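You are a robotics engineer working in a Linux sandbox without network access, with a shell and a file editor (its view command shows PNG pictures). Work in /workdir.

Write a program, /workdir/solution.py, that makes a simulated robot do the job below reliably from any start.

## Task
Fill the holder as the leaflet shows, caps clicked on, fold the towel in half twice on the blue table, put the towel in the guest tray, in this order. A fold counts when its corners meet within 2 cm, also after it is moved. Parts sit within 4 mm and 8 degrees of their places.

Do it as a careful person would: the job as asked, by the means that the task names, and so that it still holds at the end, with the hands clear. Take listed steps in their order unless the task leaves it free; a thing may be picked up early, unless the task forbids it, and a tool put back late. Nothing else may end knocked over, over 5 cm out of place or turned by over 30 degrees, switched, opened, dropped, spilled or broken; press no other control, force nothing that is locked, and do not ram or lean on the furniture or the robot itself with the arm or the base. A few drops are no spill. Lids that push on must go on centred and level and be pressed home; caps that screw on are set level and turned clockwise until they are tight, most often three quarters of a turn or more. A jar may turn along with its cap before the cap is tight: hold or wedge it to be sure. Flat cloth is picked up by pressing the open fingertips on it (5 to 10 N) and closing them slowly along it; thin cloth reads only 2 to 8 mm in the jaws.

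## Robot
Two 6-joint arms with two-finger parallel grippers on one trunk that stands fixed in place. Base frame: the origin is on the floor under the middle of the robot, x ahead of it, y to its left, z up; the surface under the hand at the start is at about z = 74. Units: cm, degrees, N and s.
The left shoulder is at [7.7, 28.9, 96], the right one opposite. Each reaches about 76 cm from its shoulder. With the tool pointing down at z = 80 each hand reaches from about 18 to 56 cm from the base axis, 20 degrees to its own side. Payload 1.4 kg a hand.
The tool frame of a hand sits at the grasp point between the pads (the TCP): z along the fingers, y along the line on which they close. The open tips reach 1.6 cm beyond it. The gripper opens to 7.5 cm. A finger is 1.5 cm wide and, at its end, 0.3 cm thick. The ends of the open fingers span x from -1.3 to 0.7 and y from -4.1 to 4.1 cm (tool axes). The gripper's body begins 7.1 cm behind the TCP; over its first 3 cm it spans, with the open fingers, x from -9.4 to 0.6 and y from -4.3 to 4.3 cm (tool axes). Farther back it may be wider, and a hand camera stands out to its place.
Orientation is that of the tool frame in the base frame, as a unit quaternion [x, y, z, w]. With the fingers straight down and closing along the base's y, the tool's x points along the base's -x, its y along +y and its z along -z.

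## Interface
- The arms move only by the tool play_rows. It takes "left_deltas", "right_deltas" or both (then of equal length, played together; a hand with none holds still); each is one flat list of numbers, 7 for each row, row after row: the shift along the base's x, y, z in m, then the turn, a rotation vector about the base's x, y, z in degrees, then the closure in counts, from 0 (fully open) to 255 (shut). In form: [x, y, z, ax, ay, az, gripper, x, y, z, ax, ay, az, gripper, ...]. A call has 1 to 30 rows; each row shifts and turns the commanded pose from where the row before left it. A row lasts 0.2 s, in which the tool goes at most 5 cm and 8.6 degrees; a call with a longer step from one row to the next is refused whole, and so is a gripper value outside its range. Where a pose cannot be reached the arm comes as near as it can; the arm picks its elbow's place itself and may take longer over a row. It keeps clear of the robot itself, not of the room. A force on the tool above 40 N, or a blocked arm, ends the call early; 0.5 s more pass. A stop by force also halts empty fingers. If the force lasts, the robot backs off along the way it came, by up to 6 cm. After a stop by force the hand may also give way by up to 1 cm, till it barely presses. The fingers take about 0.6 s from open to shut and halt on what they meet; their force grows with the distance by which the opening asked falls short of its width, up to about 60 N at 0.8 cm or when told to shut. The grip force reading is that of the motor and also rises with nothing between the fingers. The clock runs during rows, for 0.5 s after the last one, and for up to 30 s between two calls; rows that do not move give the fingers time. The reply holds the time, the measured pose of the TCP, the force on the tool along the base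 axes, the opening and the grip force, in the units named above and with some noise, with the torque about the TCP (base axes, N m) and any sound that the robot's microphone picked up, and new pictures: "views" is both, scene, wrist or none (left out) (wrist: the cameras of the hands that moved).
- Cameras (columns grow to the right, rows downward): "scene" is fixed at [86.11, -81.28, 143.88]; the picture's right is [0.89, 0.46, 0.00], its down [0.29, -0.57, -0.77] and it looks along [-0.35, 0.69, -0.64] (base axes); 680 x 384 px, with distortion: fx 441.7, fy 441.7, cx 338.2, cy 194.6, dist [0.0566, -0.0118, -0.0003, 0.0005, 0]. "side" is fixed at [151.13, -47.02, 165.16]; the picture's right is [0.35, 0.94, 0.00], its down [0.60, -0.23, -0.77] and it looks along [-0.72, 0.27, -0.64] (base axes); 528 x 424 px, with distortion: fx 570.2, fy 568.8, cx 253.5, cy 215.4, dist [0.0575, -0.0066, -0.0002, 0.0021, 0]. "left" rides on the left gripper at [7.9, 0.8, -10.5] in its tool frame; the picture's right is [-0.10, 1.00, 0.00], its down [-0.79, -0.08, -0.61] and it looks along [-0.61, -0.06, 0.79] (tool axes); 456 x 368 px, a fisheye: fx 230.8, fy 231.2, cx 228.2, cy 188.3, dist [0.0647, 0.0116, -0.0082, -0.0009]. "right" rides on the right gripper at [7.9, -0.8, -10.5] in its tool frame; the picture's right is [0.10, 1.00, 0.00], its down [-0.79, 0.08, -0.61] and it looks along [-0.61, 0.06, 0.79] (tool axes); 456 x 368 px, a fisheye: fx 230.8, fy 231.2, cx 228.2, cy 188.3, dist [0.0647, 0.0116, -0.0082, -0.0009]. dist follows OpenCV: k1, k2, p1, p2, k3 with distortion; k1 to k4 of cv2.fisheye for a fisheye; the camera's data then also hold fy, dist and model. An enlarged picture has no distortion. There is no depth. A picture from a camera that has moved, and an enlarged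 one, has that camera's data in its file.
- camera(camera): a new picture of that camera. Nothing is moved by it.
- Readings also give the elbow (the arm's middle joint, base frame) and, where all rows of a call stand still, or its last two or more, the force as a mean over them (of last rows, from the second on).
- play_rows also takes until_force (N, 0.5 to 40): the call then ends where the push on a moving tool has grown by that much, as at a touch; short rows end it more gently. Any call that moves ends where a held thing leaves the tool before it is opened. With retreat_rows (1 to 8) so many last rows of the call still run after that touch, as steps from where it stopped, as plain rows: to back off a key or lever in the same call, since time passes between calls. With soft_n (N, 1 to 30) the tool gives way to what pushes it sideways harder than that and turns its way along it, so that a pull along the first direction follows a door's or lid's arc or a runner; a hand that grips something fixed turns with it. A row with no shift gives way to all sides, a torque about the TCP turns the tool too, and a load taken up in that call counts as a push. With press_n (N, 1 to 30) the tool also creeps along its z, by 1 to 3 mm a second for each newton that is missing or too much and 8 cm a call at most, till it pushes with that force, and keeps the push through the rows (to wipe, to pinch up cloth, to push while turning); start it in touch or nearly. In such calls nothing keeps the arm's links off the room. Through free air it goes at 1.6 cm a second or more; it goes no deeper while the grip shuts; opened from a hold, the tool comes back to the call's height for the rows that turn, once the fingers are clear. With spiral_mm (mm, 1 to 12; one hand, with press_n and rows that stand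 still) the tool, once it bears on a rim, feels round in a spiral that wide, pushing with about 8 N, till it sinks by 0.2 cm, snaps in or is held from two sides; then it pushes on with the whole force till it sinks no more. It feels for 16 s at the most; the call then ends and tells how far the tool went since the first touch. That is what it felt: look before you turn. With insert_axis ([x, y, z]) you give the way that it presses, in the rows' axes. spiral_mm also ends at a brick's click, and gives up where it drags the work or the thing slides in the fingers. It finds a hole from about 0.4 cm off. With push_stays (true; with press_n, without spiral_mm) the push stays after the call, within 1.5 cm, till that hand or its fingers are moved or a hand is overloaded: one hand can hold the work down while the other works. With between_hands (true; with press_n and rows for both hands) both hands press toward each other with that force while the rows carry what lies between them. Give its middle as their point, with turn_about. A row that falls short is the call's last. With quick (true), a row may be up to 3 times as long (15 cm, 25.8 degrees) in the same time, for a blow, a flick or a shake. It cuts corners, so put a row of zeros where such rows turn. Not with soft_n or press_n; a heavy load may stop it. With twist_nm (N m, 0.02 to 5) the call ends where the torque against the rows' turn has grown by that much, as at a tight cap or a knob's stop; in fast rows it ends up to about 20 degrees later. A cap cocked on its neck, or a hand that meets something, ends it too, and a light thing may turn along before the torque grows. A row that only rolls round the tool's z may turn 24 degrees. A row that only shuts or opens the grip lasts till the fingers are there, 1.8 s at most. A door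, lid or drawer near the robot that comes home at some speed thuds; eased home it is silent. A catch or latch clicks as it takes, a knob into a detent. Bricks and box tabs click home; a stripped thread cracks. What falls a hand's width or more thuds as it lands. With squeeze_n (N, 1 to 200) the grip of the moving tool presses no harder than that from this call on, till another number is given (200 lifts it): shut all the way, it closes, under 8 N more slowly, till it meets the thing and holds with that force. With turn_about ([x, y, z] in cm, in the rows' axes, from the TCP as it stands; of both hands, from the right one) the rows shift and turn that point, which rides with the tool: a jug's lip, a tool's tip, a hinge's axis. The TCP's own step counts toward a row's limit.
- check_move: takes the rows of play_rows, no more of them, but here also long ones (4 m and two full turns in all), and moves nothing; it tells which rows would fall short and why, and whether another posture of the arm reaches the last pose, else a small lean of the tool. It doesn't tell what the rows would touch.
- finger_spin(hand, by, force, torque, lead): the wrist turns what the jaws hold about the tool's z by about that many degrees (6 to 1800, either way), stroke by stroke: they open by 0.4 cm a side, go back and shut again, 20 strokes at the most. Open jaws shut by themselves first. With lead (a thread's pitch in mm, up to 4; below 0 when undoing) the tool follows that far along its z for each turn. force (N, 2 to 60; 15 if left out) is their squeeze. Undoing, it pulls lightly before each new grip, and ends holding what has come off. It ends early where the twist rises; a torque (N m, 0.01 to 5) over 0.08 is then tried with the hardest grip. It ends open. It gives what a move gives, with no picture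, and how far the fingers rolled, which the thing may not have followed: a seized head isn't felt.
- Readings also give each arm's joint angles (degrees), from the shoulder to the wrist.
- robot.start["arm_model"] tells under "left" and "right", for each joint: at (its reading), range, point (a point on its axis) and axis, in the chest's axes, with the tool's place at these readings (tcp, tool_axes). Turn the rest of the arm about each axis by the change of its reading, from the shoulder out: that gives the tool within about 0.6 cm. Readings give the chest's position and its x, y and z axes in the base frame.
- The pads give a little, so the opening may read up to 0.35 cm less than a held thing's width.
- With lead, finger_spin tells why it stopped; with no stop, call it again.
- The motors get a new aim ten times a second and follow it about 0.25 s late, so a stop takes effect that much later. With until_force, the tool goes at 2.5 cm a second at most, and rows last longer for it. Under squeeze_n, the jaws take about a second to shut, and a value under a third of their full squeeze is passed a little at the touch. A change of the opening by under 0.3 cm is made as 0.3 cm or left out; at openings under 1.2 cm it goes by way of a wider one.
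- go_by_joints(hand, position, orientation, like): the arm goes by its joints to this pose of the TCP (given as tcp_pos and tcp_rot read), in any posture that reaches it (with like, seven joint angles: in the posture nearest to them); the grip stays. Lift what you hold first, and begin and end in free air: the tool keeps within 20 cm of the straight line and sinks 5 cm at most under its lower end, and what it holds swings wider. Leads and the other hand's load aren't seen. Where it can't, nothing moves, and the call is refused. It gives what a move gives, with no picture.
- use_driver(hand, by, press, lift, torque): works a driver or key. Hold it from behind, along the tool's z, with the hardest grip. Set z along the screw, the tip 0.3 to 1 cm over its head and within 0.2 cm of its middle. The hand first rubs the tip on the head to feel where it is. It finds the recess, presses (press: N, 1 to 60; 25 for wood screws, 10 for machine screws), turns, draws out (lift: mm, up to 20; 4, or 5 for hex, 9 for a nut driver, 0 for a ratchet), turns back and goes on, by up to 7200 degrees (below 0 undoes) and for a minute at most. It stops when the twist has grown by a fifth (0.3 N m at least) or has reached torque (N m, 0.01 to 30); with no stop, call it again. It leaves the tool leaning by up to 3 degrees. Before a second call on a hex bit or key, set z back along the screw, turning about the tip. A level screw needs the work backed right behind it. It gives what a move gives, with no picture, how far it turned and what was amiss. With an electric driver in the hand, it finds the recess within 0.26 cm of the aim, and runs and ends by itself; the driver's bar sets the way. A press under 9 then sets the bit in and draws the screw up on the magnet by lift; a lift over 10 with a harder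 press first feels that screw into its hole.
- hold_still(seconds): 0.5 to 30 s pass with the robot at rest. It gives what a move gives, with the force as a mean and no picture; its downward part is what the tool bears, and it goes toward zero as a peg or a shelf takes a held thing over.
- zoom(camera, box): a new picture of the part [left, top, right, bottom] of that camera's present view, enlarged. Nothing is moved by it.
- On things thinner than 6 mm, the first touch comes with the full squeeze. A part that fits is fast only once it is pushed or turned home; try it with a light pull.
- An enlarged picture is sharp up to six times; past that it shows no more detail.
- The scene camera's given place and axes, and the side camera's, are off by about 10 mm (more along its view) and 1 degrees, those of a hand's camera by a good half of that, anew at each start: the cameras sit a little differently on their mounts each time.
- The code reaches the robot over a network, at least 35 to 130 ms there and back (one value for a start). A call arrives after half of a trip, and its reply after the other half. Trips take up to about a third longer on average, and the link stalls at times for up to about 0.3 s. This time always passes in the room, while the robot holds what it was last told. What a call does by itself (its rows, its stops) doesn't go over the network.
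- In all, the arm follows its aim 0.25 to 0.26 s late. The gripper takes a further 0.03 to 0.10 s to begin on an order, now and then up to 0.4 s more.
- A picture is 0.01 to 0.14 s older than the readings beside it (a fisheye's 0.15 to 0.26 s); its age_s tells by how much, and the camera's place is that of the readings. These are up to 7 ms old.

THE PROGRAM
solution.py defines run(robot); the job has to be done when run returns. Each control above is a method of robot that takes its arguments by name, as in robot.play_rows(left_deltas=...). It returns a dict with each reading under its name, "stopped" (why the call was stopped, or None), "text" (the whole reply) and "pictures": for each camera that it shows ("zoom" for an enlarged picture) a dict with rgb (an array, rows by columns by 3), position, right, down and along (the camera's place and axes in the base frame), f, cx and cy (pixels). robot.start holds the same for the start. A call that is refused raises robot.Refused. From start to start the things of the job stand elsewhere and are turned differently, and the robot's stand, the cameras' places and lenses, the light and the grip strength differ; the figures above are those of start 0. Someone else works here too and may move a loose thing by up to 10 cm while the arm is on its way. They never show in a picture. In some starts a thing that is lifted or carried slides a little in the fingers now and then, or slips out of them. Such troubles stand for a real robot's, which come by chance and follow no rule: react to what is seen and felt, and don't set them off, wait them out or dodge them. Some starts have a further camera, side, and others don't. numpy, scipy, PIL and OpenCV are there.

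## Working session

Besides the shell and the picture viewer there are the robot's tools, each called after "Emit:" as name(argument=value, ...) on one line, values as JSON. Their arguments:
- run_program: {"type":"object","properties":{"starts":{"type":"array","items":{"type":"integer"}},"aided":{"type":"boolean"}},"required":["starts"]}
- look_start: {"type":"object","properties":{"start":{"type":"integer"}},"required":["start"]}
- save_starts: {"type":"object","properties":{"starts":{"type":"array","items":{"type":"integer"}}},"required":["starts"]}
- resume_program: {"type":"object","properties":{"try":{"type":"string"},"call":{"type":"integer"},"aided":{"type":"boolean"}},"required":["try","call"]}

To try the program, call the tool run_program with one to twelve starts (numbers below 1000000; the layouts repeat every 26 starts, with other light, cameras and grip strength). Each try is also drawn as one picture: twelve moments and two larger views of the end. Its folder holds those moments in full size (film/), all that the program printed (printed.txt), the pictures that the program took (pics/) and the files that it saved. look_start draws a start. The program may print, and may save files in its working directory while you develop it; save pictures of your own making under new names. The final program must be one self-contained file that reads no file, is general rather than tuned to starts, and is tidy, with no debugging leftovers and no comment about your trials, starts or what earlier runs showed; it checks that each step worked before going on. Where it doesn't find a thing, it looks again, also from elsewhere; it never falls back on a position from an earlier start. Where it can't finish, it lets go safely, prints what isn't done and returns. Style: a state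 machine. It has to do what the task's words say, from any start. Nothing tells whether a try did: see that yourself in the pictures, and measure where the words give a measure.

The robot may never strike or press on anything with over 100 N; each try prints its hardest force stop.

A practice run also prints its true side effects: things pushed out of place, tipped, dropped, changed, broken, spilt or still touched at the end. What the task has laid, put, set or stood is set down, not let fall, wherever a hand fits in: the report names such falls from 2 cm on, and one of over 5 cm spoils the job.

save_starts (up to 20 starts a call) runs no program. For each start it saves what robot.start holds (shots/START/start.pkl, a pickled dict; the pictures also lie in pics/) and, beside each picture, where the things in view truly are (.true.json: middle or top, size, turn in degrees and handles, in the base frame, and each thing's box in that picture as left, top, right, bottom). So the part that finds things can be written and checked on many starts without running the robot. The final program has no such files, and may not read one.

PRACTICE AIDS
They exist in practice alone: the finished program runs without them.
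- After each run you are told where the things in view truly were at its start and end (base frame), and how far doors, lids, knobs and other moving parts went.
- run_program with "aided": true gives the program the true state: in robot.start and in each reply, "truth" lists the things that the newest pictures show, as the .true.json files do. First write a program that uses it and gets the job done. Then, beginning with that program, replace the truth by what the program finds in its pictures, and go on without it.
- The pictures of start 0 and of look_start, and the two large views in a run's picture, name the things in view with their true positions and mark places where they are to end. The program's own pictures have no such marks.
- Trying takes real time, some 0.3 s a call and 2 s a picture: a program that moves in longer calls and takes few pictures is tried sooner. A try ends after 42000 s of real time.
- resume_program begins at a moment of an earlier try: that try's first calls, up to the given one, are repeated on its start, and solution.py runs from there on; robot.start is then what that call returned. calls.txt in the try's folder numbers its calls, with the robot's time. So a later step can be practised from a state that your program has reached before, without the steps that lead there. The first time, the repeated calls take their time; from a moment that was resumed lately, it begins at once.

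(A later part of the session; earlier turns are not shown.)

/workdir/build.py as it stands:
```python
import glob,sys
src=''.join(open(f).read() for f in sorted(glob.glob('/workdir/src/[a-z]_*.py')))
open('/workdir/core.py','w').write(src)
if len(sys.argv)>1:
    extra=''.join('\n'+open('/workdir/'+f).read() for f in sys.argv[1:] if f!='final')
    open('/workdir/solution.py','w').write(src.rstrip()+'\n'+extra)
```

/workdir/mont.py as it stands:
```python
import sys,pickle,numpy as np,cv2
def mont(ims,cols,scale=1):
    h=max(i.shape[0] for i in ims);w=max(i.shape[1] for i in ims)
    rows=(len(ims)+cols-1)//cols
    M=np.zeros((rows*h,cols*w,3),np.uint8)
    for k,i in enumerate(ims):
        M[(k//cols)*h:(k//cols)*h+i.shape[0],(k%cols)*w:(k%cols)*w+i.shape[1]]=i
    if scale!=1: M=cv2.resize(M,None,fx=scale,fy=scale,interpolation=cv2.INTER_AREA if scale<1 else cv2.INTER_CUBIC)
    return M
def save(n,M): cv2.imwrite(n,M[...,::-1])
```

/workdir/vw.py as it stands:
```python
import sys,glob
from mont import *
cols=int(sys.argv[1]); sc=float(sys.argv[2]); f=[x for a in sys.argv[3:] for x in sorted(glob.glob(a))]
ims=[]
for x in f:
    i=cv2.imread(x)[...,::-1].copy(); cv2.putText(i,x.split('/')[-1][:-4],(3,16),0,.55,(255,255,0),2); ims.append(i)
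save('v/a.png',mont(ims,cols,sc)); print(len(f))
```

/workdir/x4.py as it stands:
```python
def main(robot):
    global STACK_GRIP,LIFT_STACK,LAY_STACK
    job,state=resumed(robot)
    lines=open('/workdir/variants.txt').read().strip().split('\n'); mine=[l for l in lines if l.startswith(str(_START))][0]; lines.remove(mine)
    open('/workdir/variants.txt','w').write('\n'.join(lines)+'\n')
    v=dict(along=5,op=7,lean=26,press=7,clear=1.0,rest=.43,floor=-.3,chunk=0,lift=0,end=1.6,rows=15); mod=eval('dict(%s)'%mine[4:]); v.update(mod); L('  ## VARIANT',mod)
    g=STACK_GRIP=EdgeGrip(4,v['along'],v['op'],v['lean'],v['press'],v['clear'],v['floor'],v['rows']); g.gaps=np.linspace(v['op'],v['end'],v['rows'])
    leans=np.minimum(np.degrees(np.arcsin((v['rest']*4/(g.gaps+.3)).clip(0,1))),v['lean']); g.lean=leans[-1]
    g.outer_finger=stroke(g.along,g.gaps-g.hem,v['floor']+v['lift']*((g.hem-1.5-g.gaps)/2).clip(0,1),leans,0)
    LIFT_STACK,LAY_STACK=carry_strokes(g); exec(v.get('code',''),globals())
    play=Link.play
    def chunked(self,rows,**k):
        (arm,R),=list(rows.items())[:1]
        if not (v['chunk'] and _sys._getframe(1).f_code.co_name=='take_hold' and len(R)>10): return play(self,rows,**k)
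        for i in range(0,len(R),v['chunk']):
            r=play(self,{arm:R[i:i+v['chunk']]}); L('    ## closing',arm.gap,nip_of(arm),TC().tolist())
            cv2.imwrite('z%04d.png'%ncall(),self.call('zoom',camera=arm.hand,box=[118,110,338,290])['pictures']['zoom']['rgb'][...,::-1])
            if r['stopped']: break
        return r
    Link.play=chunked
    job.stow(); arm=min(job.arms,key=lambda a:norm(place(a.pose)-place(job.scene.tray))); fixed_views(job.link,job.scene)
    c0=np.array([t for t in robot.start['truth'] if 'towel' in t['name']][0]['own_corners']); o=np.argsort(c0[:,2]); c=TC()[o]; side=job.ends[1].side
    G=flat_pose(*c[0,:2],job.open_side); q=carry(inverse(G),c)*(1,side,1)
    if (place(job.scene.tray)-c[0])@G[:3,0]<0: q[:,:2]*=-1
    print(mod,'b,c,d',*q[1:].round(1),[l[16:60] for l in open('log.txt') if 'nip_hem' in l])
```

Emit:
resume_program(try="064_start168", call=343, aided=true)

```text
start 168: the program ran to its end; ended at 608 s after 37 calls; force stops 1, the hardest at 45 N; side effects: none; picture: runs/065_start168/film.png
truly, at the start (base frame, cm): mini shampoo bottle middle [34.0, 12.3, 77.6], turned -83.0 degrees; mini hair oil bottle middle [62.5, 10.0, 77.6], turned -25.0 degrees; mini body wash bottle middle [35.3, 3.7, 77.6], turned -104.0 degrees; mini lotion bottle middle [36.0, 24.3, 77.6], turned 137.0 degrees; talc shaker middle [65.3, 26.3, 77.3], turned -29.0 degrees; bottle cap middle [44.5, 16.1, 74.8], turned -129.0 degrees; bottle cap middle [39.1, 11.9, 74.8], turned -66.0 degrees; bottle cap middle [45.8, 22.8, 74.8], turned -29.0 degrees; bottle cap middle [51.4, 7.2, 74.8], turned 155.0 degrees; towel middle [40.3, -18.8, 76.5], its own corners [[37.4, -9.5, 74.3], [36.5, -22.6, 74.3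], [43.6, -33.6, 77.6], [44.5, -9.0, 74.3]], 25% lying open; blue table top [59.0, -12.0, 74.0], turned -90.0 degrees; tray top [55.1, -38.5, 74.5], turned -92.0 degrees; bottle holder middle [57.5, -12.0, 75.2], turned -90.0 degrees; guest tray middle [55.1, -38.5, 75.4], turned -92.0 degrees
truly, at the end (base frame, cm): mini shampoo bottle middle [57.5, -0.9, 78.4], turned -83.0 degrees; mini hair oil bottle middle [57.4, -6.4, 78.4], turned -56.0 degrees; mini body wash bottle middle [57.6, -11.9, 78.4], turned -104.0 degrees; mini lotion bottle middle [57.6, -17.7, 78.4], turned 60.0 degrees; talc shaker middle [57.4, -23.3, 78.1], turned -97.0 degrees; bottle cap middle [57.4, -6.4, 81.9], turned -169.0 degrees; bottle cap middle [57.6, -17.7, 81.9], turned -104.0 degrees; bottle cap middle [57.5, -0.9, 81.9], turned -49.0 degrees; bottle cap middle [57.6, -11.9, 81.9], turned 136.0 degrees; towel middle [55.5, -39.0, 75.8], its own corners [[45.8, -34.3, 74.8], [45.5, -33.5, 75.6], [47.1, -32.8, 77.4], [47.3, -33.6, 74.8]], 26% lying open; blue table top [59.0, -12.0, 74.0], turned -90.0 degrees; tray top [55.1, -38.5, 74.5], turned -92.0 degrees; guest tray middle [55.1, -38.5, 75.4], turned -92.0 degrees; bottle holder middle [57.5, -12.0, 75.2], turned -90.0 degrees; leaflet middle [82.1, -22.2, 87.3], turned -94.0 degrees
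{'chunk': 2} b,c,d [0.8 1.5 0.8] [-0.   1.8  1.6] [-0.8  0.2  3.4] [' op 7 right calls 18 gap 1.05 47.1 stray [-0']
```

Emit:
resume_program(try="064_start180", call=398, aided=true)

```text
start 180: the program ran to its end; ended at 722 s after 37 calls; force stops 0; side effects: none; picture: runs/066_start180/film.png
truly, at the start (base frame, cm): mini shampoo bottle middle [36.0, 27.1, 77.6], turned -161.0 degrees; mini hair oil bottle middle [55.2, 32.0, 77.6], turned 50.0 degrees; mini body wash bottle middle [47.2, 36.0, 77.6], turned -162.0 degrees; mini lotion bottle middle [24.9, 16.7, 77.6], turned 35.0 degrees; talc shaker middle [39.7, 17.7, 77.3], turned 35.0 degrees; bottle cap middle [28.6, 31.1, 74.8], turned 89.0 degrees; bottle cap middle [39.4, 36.9, 74.8], turned 35.0 degrees; bottle cap middle [33.8, 20.6, 74.8], turned -89.0 degrees; towel middle [34.3, 1.2, 76.4], its own corners [[33.6, 10.9, 74.3], [30.6, -2.7, 74.3], [28.6, -3.2, 76.9], [39.6, 12.1, 74.8]], 23% lying open; blue table top [49.0, -2.0, 74.0], turned -90.0 degrees; tray top [35.8, -34.6, 74.5], turned -117.0 degrees; bottle holder middle [47.5, -2.0, 75.2], turned -90.0 degrees; guest tray middle [35.8, -34.6, 75.4], turned -117.0 degrees; leaflet middle [70.6, -12.7, 87.3], turned -86.0 degrees
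truly, at the end (base frame, cm): mini shampoo bottle middle [47.5, 9.3, 78.4], turned 117.0 degrees; mini hair oil bottle middle [47.4, 3.7, 78.4], turned -14.0 degrees; mini body wash bottle middle [47.6, -2.0, 78.4], turned 121.0 degrees; mini lotion bottle middle [47.6, -7.6, 78.4], turned 25.0 degrees; talc shaker middle [47.4, -13.2, 78.1], turned 2.0 degrees; bottle cap middle [47.4, 3.7, 81.9], turned 99.0 degrees; bottle cap middle [47.6, -2.0, 81.9], turned -14.0 degrees; bottle cap middle [47.5, 9.3, 81.9], turned 164.0 degrees; bottle cap middle [47.6, -7.6, 81.9], turned -112.0 degrees; towel middle [36.2, -34.6, 75.7], its own corners [[31.1, -25.9, 74.8], [30.6, -25.1, 76.7], [30.2, -24.6, 75.9], [29.7, -24.9, 75.0]], 26% lying open; blue table top [49.0, -2.0, 74.0], turned -90.0 degrees; tray top [35.8, -34.6, 74.5], turned -117.0 degrees; guest tray middle [35.8, -34.6, 75.4], turned -117.0 degrees; bottle holder middle [47.5, -2.0, 75.2], turned -90.0 degrees; leaflet middle [70.6, -12.7, 87.3], turned -86.0 degrees
{'chunk': 2} b,c,d [-0.3  1.7  1. ] [-0.7  1.4  1.9] [-0.5  0.8  2.7] [' op 7 right calls 18 gap 1.05 50.7 stray [-0']
```

```bash
cd /workdir; python vw.py 5 0.8 'runs/065_start168/z*' 'runs/066_start180/z*'; grep -h -A0 -E "closing|take_hold|chunked|sight_c" runs/06[56]*/log.txt | cut -c1-220
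```

```text
12
344 t558 travel>pass_through>chunked 16  r [ 54.67 -39.8   91.03] F[-2.8 -0.6 -1. ] gap 7.46/0.0 
--
348 t564 travel>pass_through>chunked 19  r [32.66 -7.88 86.44] F[ 0.2  0.4 -0.1] gap 6.96/0.1 
--
      sight_corner ## right score 0.97 moved [-0.6  0.3 -2. ] {0: [0.1, -0.7, 0.8], 1: [0.6, -0.7, 1.5], 2: [0.4, -2.0, 2.4], 3: [0.2, -1.1, 0.3]} 
350 t566 hover>line>chunked 4  r [33.7  -6.8  81.14] F[-0.5 -0.8  0.4] gap 6.96/0.1 
351 t567 hover>approach>chunked 4  r [33.71 -6.71 78.87] F[0.9 0.2 0.4] gap 6.96/0.1 
--
352 t569 take_hold>take_hold>chunked 6 {'squeeze_n': 200} r [33.6  -6.76 76.95] F[0.9 1.3 5.1] gap 6.94/0.0 
353 t570 take_hold>take_hold>chunked 2  r [33.53 -6.96 76.81] F[-0.1  0.1  9.4] gap 6.21/0.0 
    ## closing 6.21 [34.92 -8.09 74.3 ] [[29.8, -8.4, 74.8], [30.3, -8.6, 75.6], [30.5, -7.2, 76.5], [30.0, -8.1, 74.3]]
354 zoom right [118, 110, 338, 290] take_hold>take_hold>chunked
355 t571 take_hold>take_hold>chunked 2  r [33.34 -7.19 76.78] F[-1.  -1.9 10.3] gap 5.22/0.6 
    ## closing 5.22 [34.75 -8.28 74.25] [[29.6, -9.1, 74.8], [30.1, -9.3, 75.6], [30.3, -7.9, 76.5], [29.8, -8.7, 74.3]]
356 zoom right [118, 110, 338, 290] take_hold>take_hold>chunked
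357 t572 take_hold>take_hold>chunked 2  r [33.22 -7.24 76.76] F[-1.  -2.7 12.4] gap 4.54/0.9 
    ## closing 4.54 [34.63 -8.25 74.22] [[29.6, -9.4, 74.8], [30.1, -9.6, 75.4], [30.2, -8.1, 76.8], [29.7, -9.1, 74.3]]
358 zoom right [118, 110, 338, 290] take_hold>take_hold>chunked
359 t573 take_hold>take_hold>chunked 2  r [33.16 -7.5  76.75] F[-1.3 -6.2 19.7] gap 3.81/2.2 
    ## closing 3.81 [34.59 -8.39 74.18] [[29.9, -9.8, 74.7], [30.2, -9.8, 75.3], [30.5, -7.9, 77.9], [30.0, -9.4, 74.3]]
360 zoom right [118, 110, 338, 290] take_hold>take_hold>chunked
361 t575 take_hold>take_hold>chunked 2  r [33.07 -7.84 76.64] F[-3.2 -9.  23.3] gap 3.03/4.5 
    ## closing 3.03 [34.52 -8.69 74.06] [[30.1, -9.8, 74.8], [30.2, -10.1, 75.3], [30.5, -8.0, 77.9], [30.2, -9.3, 74.3]]
362 zoom right [118, 110, 338, 290] take_hold>take_hold>chunked
363 t576 take_hold>take_hold>chunked 2  r [33.49 -7.53 77.11] F[-1.3  0.1  2. ] gap 2.31/1.3 stopped in row 2 (right hand): the force on the tool passed its limit at 45
    ## closing 2.31 [34.95 -8.37 74.52] [[31.0, -9.5, 74.8], [31.0, -9.8, 75.6], [30.9, -7.4, 78.3], [31.2, -9.7, 74.3]]
364 zoom right [118, 110, 338, 290] take_hold>take_hold>chunked
365 t578 take_hold>take_hold>chunked 1  r [33.78 -7.37 77.21] F[ 0.3 -0.8  2.2] gap 1.05/47.1 
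--
368 t581 sweep>sweep>chunked 13  r [39.83  7.87 98.63] F[-2.  -1.9 -1.6] gap 1.03/46.5 
--
370 t588 sweep>sweep>chunked 27  r [ 65.41 -39.43  98.2 ] F[ 0.8  0.2 -0.2] gap 0.88/38.8 
--
375 t593 sweep>sweep>chunked 21  r [ 48.7  -36.95  78.27] F[0.  0.3 1.7] gap 0.85/37.1 
--
377 t606 release>release>chunked 6  r [ 47.92 -36.84  77.73] F[ 0.  -1.1  1.5] gap 3.95/0.0 
378 t608 rise>line>chunked 9  r [ 47.51 -36.76  85.95] F[-0.6 -0.8 -0.3] gap 3.95/0.1 
--
399 t680 travel>pass_through>chunked 10  r [ 39.78 -38.81  89.6 ] F[ 1.2 -1.1 -0.2] gap 7.5/0.1 
--
403 t687 travel>pass_through>chunked 10  r [ 28.48 -10.19  86.12] F[ 1.4  0.6 -0.4] gap 7.01/0.0 
--
      sight_corner ## right score 1.01 moved [-0.4  0.  -1. ] {0: [1.3, -0.9, 0.3], 1: [2.0, -1.5, 2.2], 2: [1.5, -0.5, 1.7], 3: [1.5, -0.6, 0.8]} 
405 t688 hover>line>chunked 3  r [29.51 -8.67 81.14] F[-0.4 -0.5  0.2] gap 7.01/0.0 
406 t690 hover>approach>chunked 4  r [29.49 -8.57 79.13] F[ 0.  -0.2 -0.2] gap 7.01/0.0 
--
407 t692 take_hold>take_hold>chunked 6 {'squeeze_n': 200} r [29.3  -8.78 76.9 ] F[1.  1.8 8.6] gap 6.97/0.2 
408 t693 take_hold>take_hold>chunked 2  r [29.36 -8.93 76.81] F[ 0.5 -0.5 10.6] gap 6.26/0.0 
    ## closing 6.26 [ 28.8  -10.33  74.24] [[25.2, -12.0, 74.3], [26.0, -11.4, 76.3], [25.4, -12.4, 75.8], [25.4, -12.3, 74.8]]
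409 zoom right [118, 110, 338, 290] take_hold>take_hold>chunked
410 t694 take_hold>take_hold>chunked 2  r [29.28 -8.95 76.77] F[ 0.5 -1.9 10.6] gap 5.46/0.2 
    ## closing 5.46 [ 28.72 -10.3   74.18] [[25.3, -12.5, 74.3], [26.0, -11.9, 76.3], [25.5, -12.9, 75.8], [25.5, -12.8, 74.8]]
411 zoom right [118, 110, 338, 290] take_hold>take_hold>chunked
412 t695 take_hold>take_hold>chunked 2  r [29.27 -9.   76.77] F[ 0.8 -2.2 11.4] gap 4.53/1.1 
    ## closing 4.53 [ 28.7  -10.23  74.15] [[25.4, -12.7, 74.3], [26.1, -12.1, 76.8], [25.6, -13.1, 75.7], [25.6, -13.1, 74.7]]
413 zoom right [118, 110, 338, 290] take_hold>take_hold>chunked
414 t696 take_hold>take_hold>chunked 2  r [29.27 -9.14 76.79] F[-0.1 -4.7 12.6] gap 3.91/1.9 
    ## closing 3.91 [ 28.7  -10.23  74.15] [[26.0, -12.7, 74.3], [26.1, -12.2, 77.5], [25.9, -13.3, 75.6], [26.2, -13.1, 74.8]]
415 zoom right [118, 110, 338, 290] take_hold>take_hold>chunked
416 t698 take_hold>take_hold>chunked 2  r [29.27 -9.15 76.74] F[ 0.5 -5.2 13. ] gap 3.19/3.5 
    ## closing 3.19 [ 28.7  -10.15  74.08] [[26.2, -12.4, 74.3], [26.2, -11.9, 78.1], [26.1, -13.4, 75.7], [26.4, -12.8, 74.7]]
417 zoom right [118, 110, 338, 290] take_hold>take_hold>chunked
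418 t699 take_hold>take_hold>chunked 2  r [29.21 -8.67 77.2 ] F[-0.3 -0.3  2. ] gap 2.29/1.9 stopped in row 2 (right hand): the held thing left the tool; the commanded 
    ## closing 2.29 [28.63 -9.61 74.55] [[26.3, -11.1, 75.3], [26.2, -11.1, 79.0], [26.4, -12.5, 77.7], [26.5, -11.9, 75.1]]
419 zoom right [118, 110, 338, 290] take_hold>take_hold>chunked
420 t701 take_hold>take_hold>chunked 1  r [29.14 -8.36 77.42] F[ 0.1 -1.5  6.4] gap 1.05/50.7 
--
423 t705 sweep>sweep>chunked 13  r [31.08  7.45 99.  ] F[-2.5 -2.2 -1.2] gap 1.02/48.1 
--
425 t711 sweep>sweep>chunked 25  r [ 45.67 -40.62  99.08] F[ 1.   0.4 -0.3] gap 0.93/45.1 
--
430 t717 sweep>sweep>chunked 21  r [ 32.04 -30.12  78.96] F[-1.  -2.3  5.5] gap 0.93/44.5 
--
432 t719 release>release>chunked 6  r [ 31.06 -29.6   78.24] F[0.9 0.  1.7] gap 4.0/0.5 
433 t722 rise>line>chunked 9  r [ 31.21 -29.75  86.72] F[ 0.5 -0.8 -0.6] gap 4.0/0.0 
```

View /workdir/v/a.png

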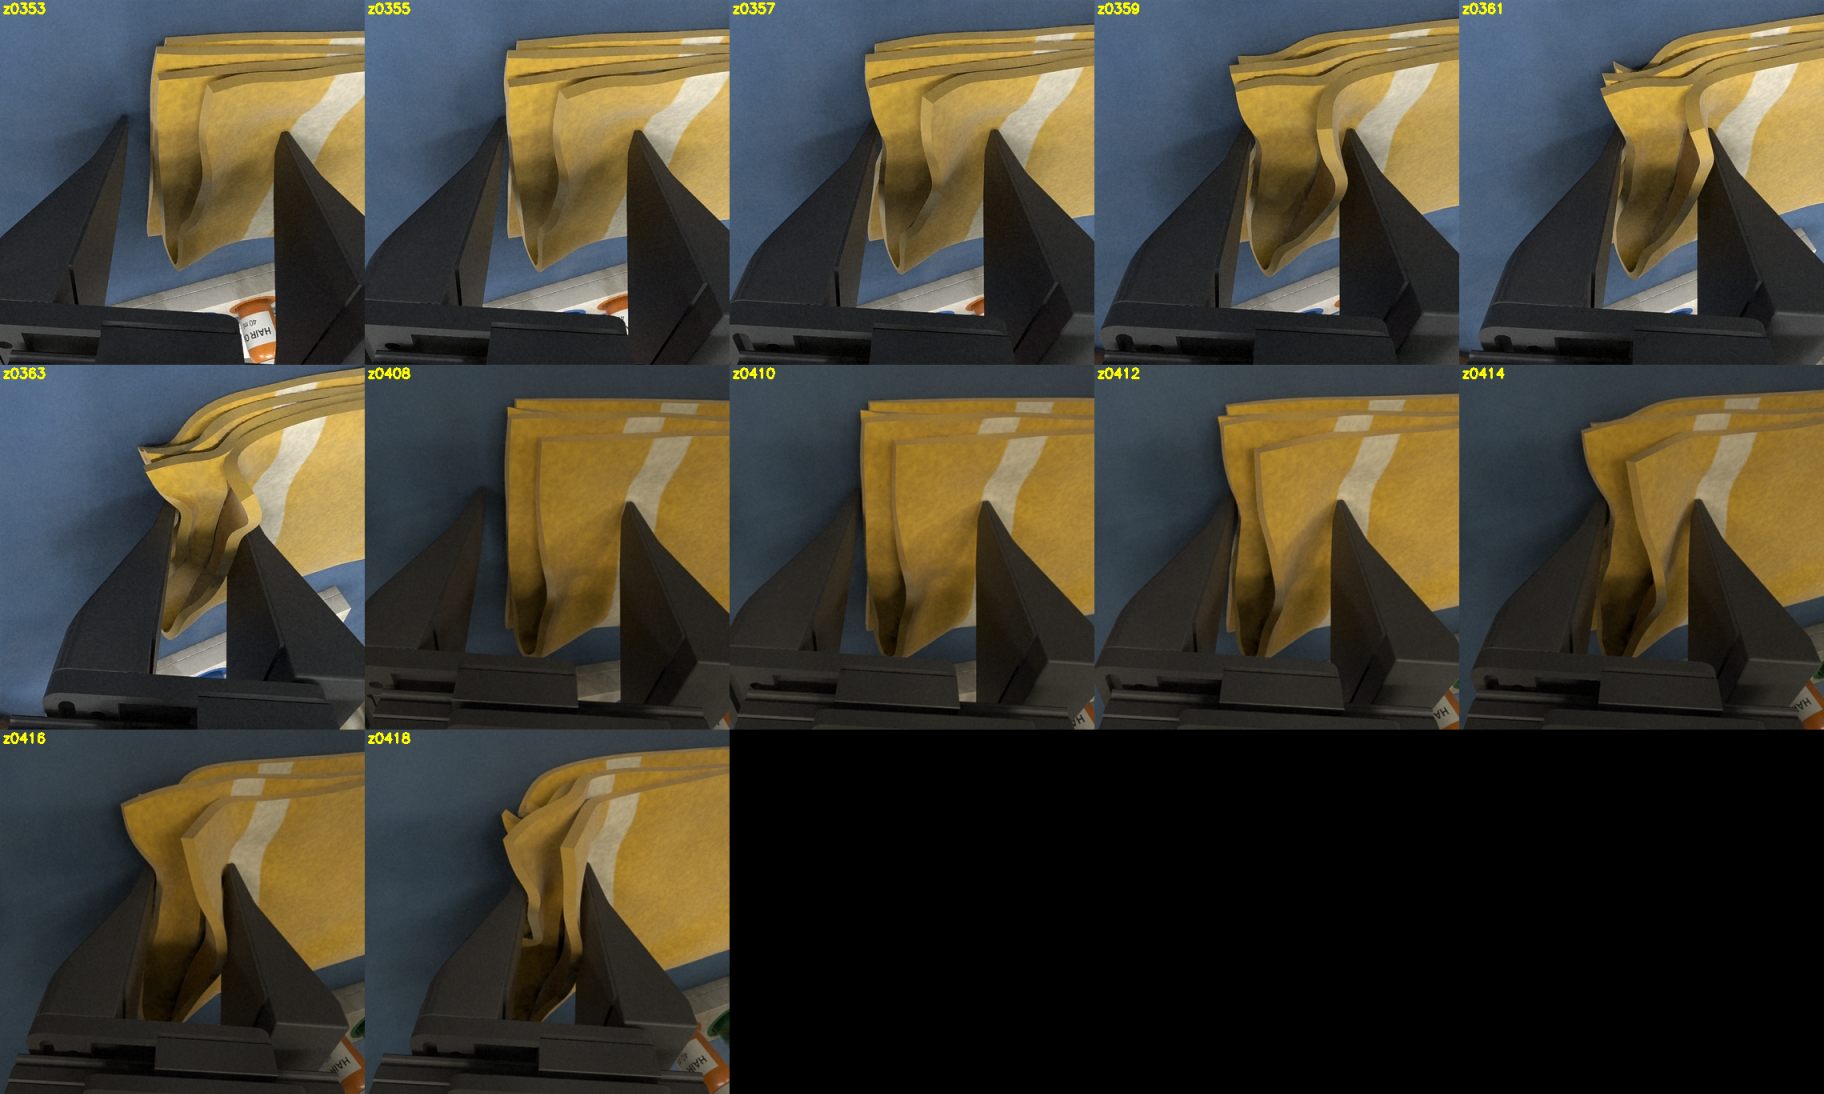

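```bash
cd /workdir && sed -i "s/g.lean=leans\[-1\]/g.lean=v.get('carry',26); g.start[1,3]=g.lean/" x4.py && printf '168 chunk=2,lean=48,press=9,op=7.4\n168 chunk=2,lean=40,press=16,rest=.34,op=7.4\n' > variants.txt && python build.py dev.py x4.py
```

```text
(no output)
```

Emit:
resume_program(try="064_start168", call=343, aided=true)

```text
start 168: the program ran to its end; ended at 598 s after 37 calls; force stops 1, the hardest at 50 N; side effects: none; picture: runs/067_start168/film.png
truly, at the start (base frame, cm): mini shampoo bottle middle [34.0, 12.3, 77.6], turned -83.0 degrees; mini hair oil bottle middle [62.5, 10.0, 77.6], turned -25.0 degrees; mini body wash bottle middle [35.3, 3.7, 77.6], turned -104.0 degrees; mini lotion bottle middle [36.0, 24.3, 77.6], turned 137.0 degrees; talc shaker middle [65.3, 26.3, 77.3], turned -29.0 degrees; bottle cap middle [44.5, 16.1, 74.8], turned -129.0 degrees; bottle cap middle [39.1, 11.9, 74.8], turned -66.0 degrees; bottle cap middle [45.8, 22.8, 74.8], turned -29.0 degrees; bottle cap middle [51.4, 7.2, 74.8], turned 155.0 degrees; towel middle [40.3, -18.8, 76.5], its own corners [[37.4, -9.5, 74.3], [36.5, -22.6, 74.3], [43.6, -33.6, 77.6], [44.5, -9.0, 74.3]], 25% lying open; blue table top [59.0, -12.0, 74.0], turned -90.0 degrees; tray top [55.1, -38.5, 74.5], turned -92.0 degrees; bottle holder middle [57.5, -12.0, 75.2], turned -90.0 degrees; guest tray middle [55.1, -38.5, 75.4], turned -92.0 degrees
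truly, at the end (base frame, cm): mini shampoo bottle middle [57.5, -0.9, 78.4], turned -83.0 degrees; mini hair oil bottle middle [57.4, -6.4, 78.4], turned -56.0 degrees; mini body wash bottle middle [57.6, -11.9, 78.4], turned -104.0 degrees; mini lotion bottle middle [57.6, -17.7, 78.4], turned 60.0 degrees; talc shaker middle [57.4, -23.3, 78.1], turned -97.0 degrees; bottle cap middle [57.4, -6.4, 81.9], turned -169.0 degrees; bottle cap middle [57.6, -17.7, 81.9], turned -104.0 degrees; bottle cap middle [57.5, -0.9, 81.9], turned -49.0 degrees; bottle cap middle [57.6, -11.9, 81.9], turned 136.0 degrees; towel middle [54.5, -38.7, 75.8], its own corners [[45.4, -32.2, 74.9], [45.3, -32.8, 75.5], [46.2, -32.7, 78.2], [46.2, -33.3, 74.8]], 26% lying open; blue table top [59.0, -12.0, 74.0], turned -90.0 degrees; tray top [55.1, -38.5, 74.5], turned -92.0 degrees; guest tray middle [55.1, -38.5, 75.4], turned -92.0 degrees; bottle holder middle [57.5, -12.0, 75.2], turned -90.0 degrees; leaflet middle [82.1, -22.2, 87.3], turned -94.0 degrees
{'chunk': 2, 'lean': 48, 'press': 9, 'op': 7.4} b,c,d [-1.1  0.8  0.9] [-0.5  0.9  1.5] [-0.6  0.   4.2] [' op 7.4 right calls 18 gap 1.17 50.2 stray [']
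```

Emit:
resume_program(try="064_start168", call=343, aided=true)

```text
start 168: the program ran to its end; ended at 595 s after 29 calls; force stops 0; side effects: none; picture: runs/068_start168/film.png
truly, at the start (base frame, cm): mini shampoo bottle middle [34.0, 12.3, 77.6], turned -83.0 degrees; mini hair oil bottle middle [62.5, 10.0, 77.6], turned -25.0 degrees; mini body wash bottle middle [35.3, 3.7, 77.6], turned -104.0 degrees; mini lotion bottle middle [36.0, 24.3, 77.6], turned 137.0 degrees; talc shaker middle [65.3, 26.3, 77.3], turned -29.0 degrees; bottle cap middle [44.5, 16.1, 74.8], turned -129.0 degrees; bottle cap middle [39.1, 11.9, 74.8], turned -66.0 degrees; bottle cap middle [45.8, 22.8, 74.8], turned -29.0 degrees; bottle cap middle [51.4, 7.2, 74.8], turned 155.0 degrees; towel middle [40.3, -18.8, 76.5], its own corners [[37.4, -9.5, 74.3], [36.5, -22.6, 74.3], [43.6, -33.6, 77.6], [44.5, -9.0, 74.3]], 25% lying open; blue table top [59.0, -12.0, 74.0], turned -90.0 degrees; tray top [55.1, -38.5, 74.5], turned -92.0 degrees; bottle holder middle [57.5, -12.0, 75.2], turned -90.0 degrees; guest tray middle [55.1, -38.5, 75.4], turned -92.0 degrees
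truly, at the end (base frame, cm): mini shampoo bottle middle [57.5, -0.9, 78.4], turned -83.0 degrees; mini hair oil bottle middle [57.4, -6.4, 78.4], turned -56.0 degrees; mini body wash bottle middle [57.6, -11.9, 78.4], turned -104.0 degrees; mini lotion bottle middle [57.6, -17.7, 78.4], turned 60.0 degrees; talc shaker middle [57.4, -23.3, 78.1], turned -97.0 degrees; bottle cap middle [57.4, -6.4, 81.9], turned -169.0 degrees; bottle cap middle [57.6, -17.7, 81.9], turned -104.0 degrees; bottle cap middle [57.5, -0.9, 81.9], turned -49.0 degrees; bottle cap middle [57.6, -11.9, 81.9], turned 136.0 degrees; towel middle [54.6, -39.0, 75.8], its own corners [[44.9, -33.4, 75.0], [44.6, -33.7, 75.6], [45.7, -33.5, 77.7], [45.6, -34.6, 74.8]], 26% lying open; blue table top [59.0, -12.0, 74.0], turned -90.0 degrees; tray top [55.1, -38.5, 74.5], turned -92.0 degrees; guest tray middle [55.1, -38.5, 75.4], turned -92.0 degrees; bottle holder middle [57.5, -12.0, 75.2], turned -90.0 degrees; leaflet middle [82.1, -22.2, 87.3], turned -94.0 degrees
{'chunk': 2, 'lean': 40, 'press': 16, 'rest': 0.34, 'op': 7.4} b,c,d [-1.2  0.7  1. ] [-0.9  1.   1.6] [-1.1 -0.1  3.7] [' op 7.4 right calls 10 gap 1.34 47.7 stray [']
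```

```bash
cd /workdir; python vw.py 6 0.7 'runs/067_*/z*' 'runs/068_*/z*'; grep -h -E "closing|chunked .* gap" runs/06[78]*/log.txt | grep -v -E "travel|hover" | sed 's/take_hold>take_hold>chunked//' | cut -c1-160
```

```text
8
352 t569  6 {'squeeze_n': 200} r [33.64 -6.48 76.95] F[1.3 2.1 8.1] gap 7.43/0.0 
353 t570  2  r [33.56 -6.74 76.76] F[ 0.  -0.5  8.4] gap 6.58/0.0 
    ## closing 6.58 [34.96 -7.9  74.27] [[29.9, -8.5, 74.8], [30.3, -8.7, 75.5], [30.5, -7.3, 76.4], [30.0, -8.2, 74.3]]
355 t571  2  r [33.41 -6.95 76.74] F[-1.  -1.7 11.8] gap 5.77/0.0 
    ## closing 5.77 [34.83 -8.08 74.23] [[29.7, -9.2, 74.8], [30.2, -9.4, 75.5], [30.3, -7.9, 76.5], [29.9, -8.8, 74.3]]
357 t572  2  r [33.31 -7.16 76.7 ] F[-1.7 -2.2 13.1] gap 4.96/0.0 
    ## closing 4.96 [34.72 -8.22 74.18] [[29.8, -9.7, 74.8], [30.2, -9.8, 75.4], [30.2, -8.5, 76.7], [29.8, -9.4, 74.3]]
359 t574  2  r [33.14 -7.64 76.68] F[-2.2 -4.7 19. ] gap 3.96/1.9 
    ## closing 3.96 [34.58 -8.61 74.13] [[30.0, -10.1, 74.8], [30.1, -10.0, 75.7], [30.6, -8.0, 78.7], [29.9, -9.9, 74.3]]
361 t575  2  r [33.01 -8.16 76.63] F[ -3.6 -12.3  30.6] gap 3.18/2.9 
    ## closing 3.18 [34.48 -8.95 74.05] [[29.9, -10.2, 74.8], [30.1, -10.1, 75.6], [30.6, -8.3, 79.1], [29.9, -9.9, 74.3]]
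363 t576  2  r [33.07 -8.58 77.04] F[-0.9 -1.4  2.9] gap 2.24/4.1 stopped in row 2 (right hand): the force on the tool passed its limit at 50
    ## closing 2.24 [34.58 -9.18 74.44] [[30.1, -10.4, 74.8], [30.1, -10.2, 76.2], [30.8, -8.4, 79.6], [30.3, -10.1, 74.3]]
365 t577  1  r [33.41 -8.09 77.09] F[-1.7 -1.1  3.6] gap 1.17/50.2 
368 t580 sweep>sweep>chunked 14  r [40.36  8.68 98.86] F[-2.5 -1.4 -1.1] gap 1.16/49.7 
370 t587 sweep>sweep>chunked 27  r [ 65.18 -39.28  97.54] F[-1.2 -0.2  0.2] gap 1.06/50.0 
375 t593 sweep>sweep>chunked 21  r [ 48.86 -36.88  78.13] F[0.4 0.5 1.6] gap 1.02/50.2 
377 t596 release>release>chunked 6  r [ 48.07 -36.76  77.59] F[0.7 0.1 0.8] gap 3.96/0.1 
378 t598 rise>line>chunked 9  r [ 47.8  -36.63  85.89] F[-0.8  0.  -0.2] gap 3.95/0.1 
352 t569  6 {'squeeze_n': 200} r [33.44 -6.67 76.56] F[ 0.4  2.8 14.2] gap 7.42/0.0 
353 t570  2  r [33.37 -6.95 76.38] F[ 0.7 -0.3 15.6] gap 6.59/0.0 
    ## closing 6.59 [34.71 -8.3  73.92] [[29.8, -8.7, 74.8], [30.2, -8.9, 75.5], [30.5, -7.4, 76.5], [30.0, -8.3, 74.3]]
355 t572  2  r [33.75 -6.7  76.96] F[-0.1 -0.1  1. ] gap 5.71/0.0 stopped in row 2 (right hand): the held thing left the tool; the commanded 
    ## closing 5.71 [35.14 -8.01 74.47] [[30.0, -9.2, 74.8], [30.4, -9.3, 75.7], [30.5, -7.8, 76.4], [30.1, -8.8, 74.3]]
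357 t574  1  r [33.96 -6.36 77.2 ] F[0.9 1.2 3. ] gap 1.34/47.7 
360 t577 sweep>sweep>chunked 13  r [39.62  7.76 98.5 ] F[ 0.4  0.  -0.6] gap 1.31/45.5 
362 t584 sweep>sweep>chunked 27  r [ 64.88 -39.82  97.66] F[ 0.  -0.2 -0.6] gap 1.23/42.3 
367 t590 sweep>sweep>chunked 21  r [ 49.01 -37.67  78.27] F[-0.1 -1.1  2. ] gap 1.17/39.2 
369 t592 release>release>chunked 6  r [ 48.08 -37.49  77.66] F[-0.1  0.4  2.1] gap 4.03/0.5 
370 t594 rise>line>chunked 9  r [ 47.41 -37.96  85.75] F[ 0.2  0.2 -0.8] gap 4.03/0.2 
```

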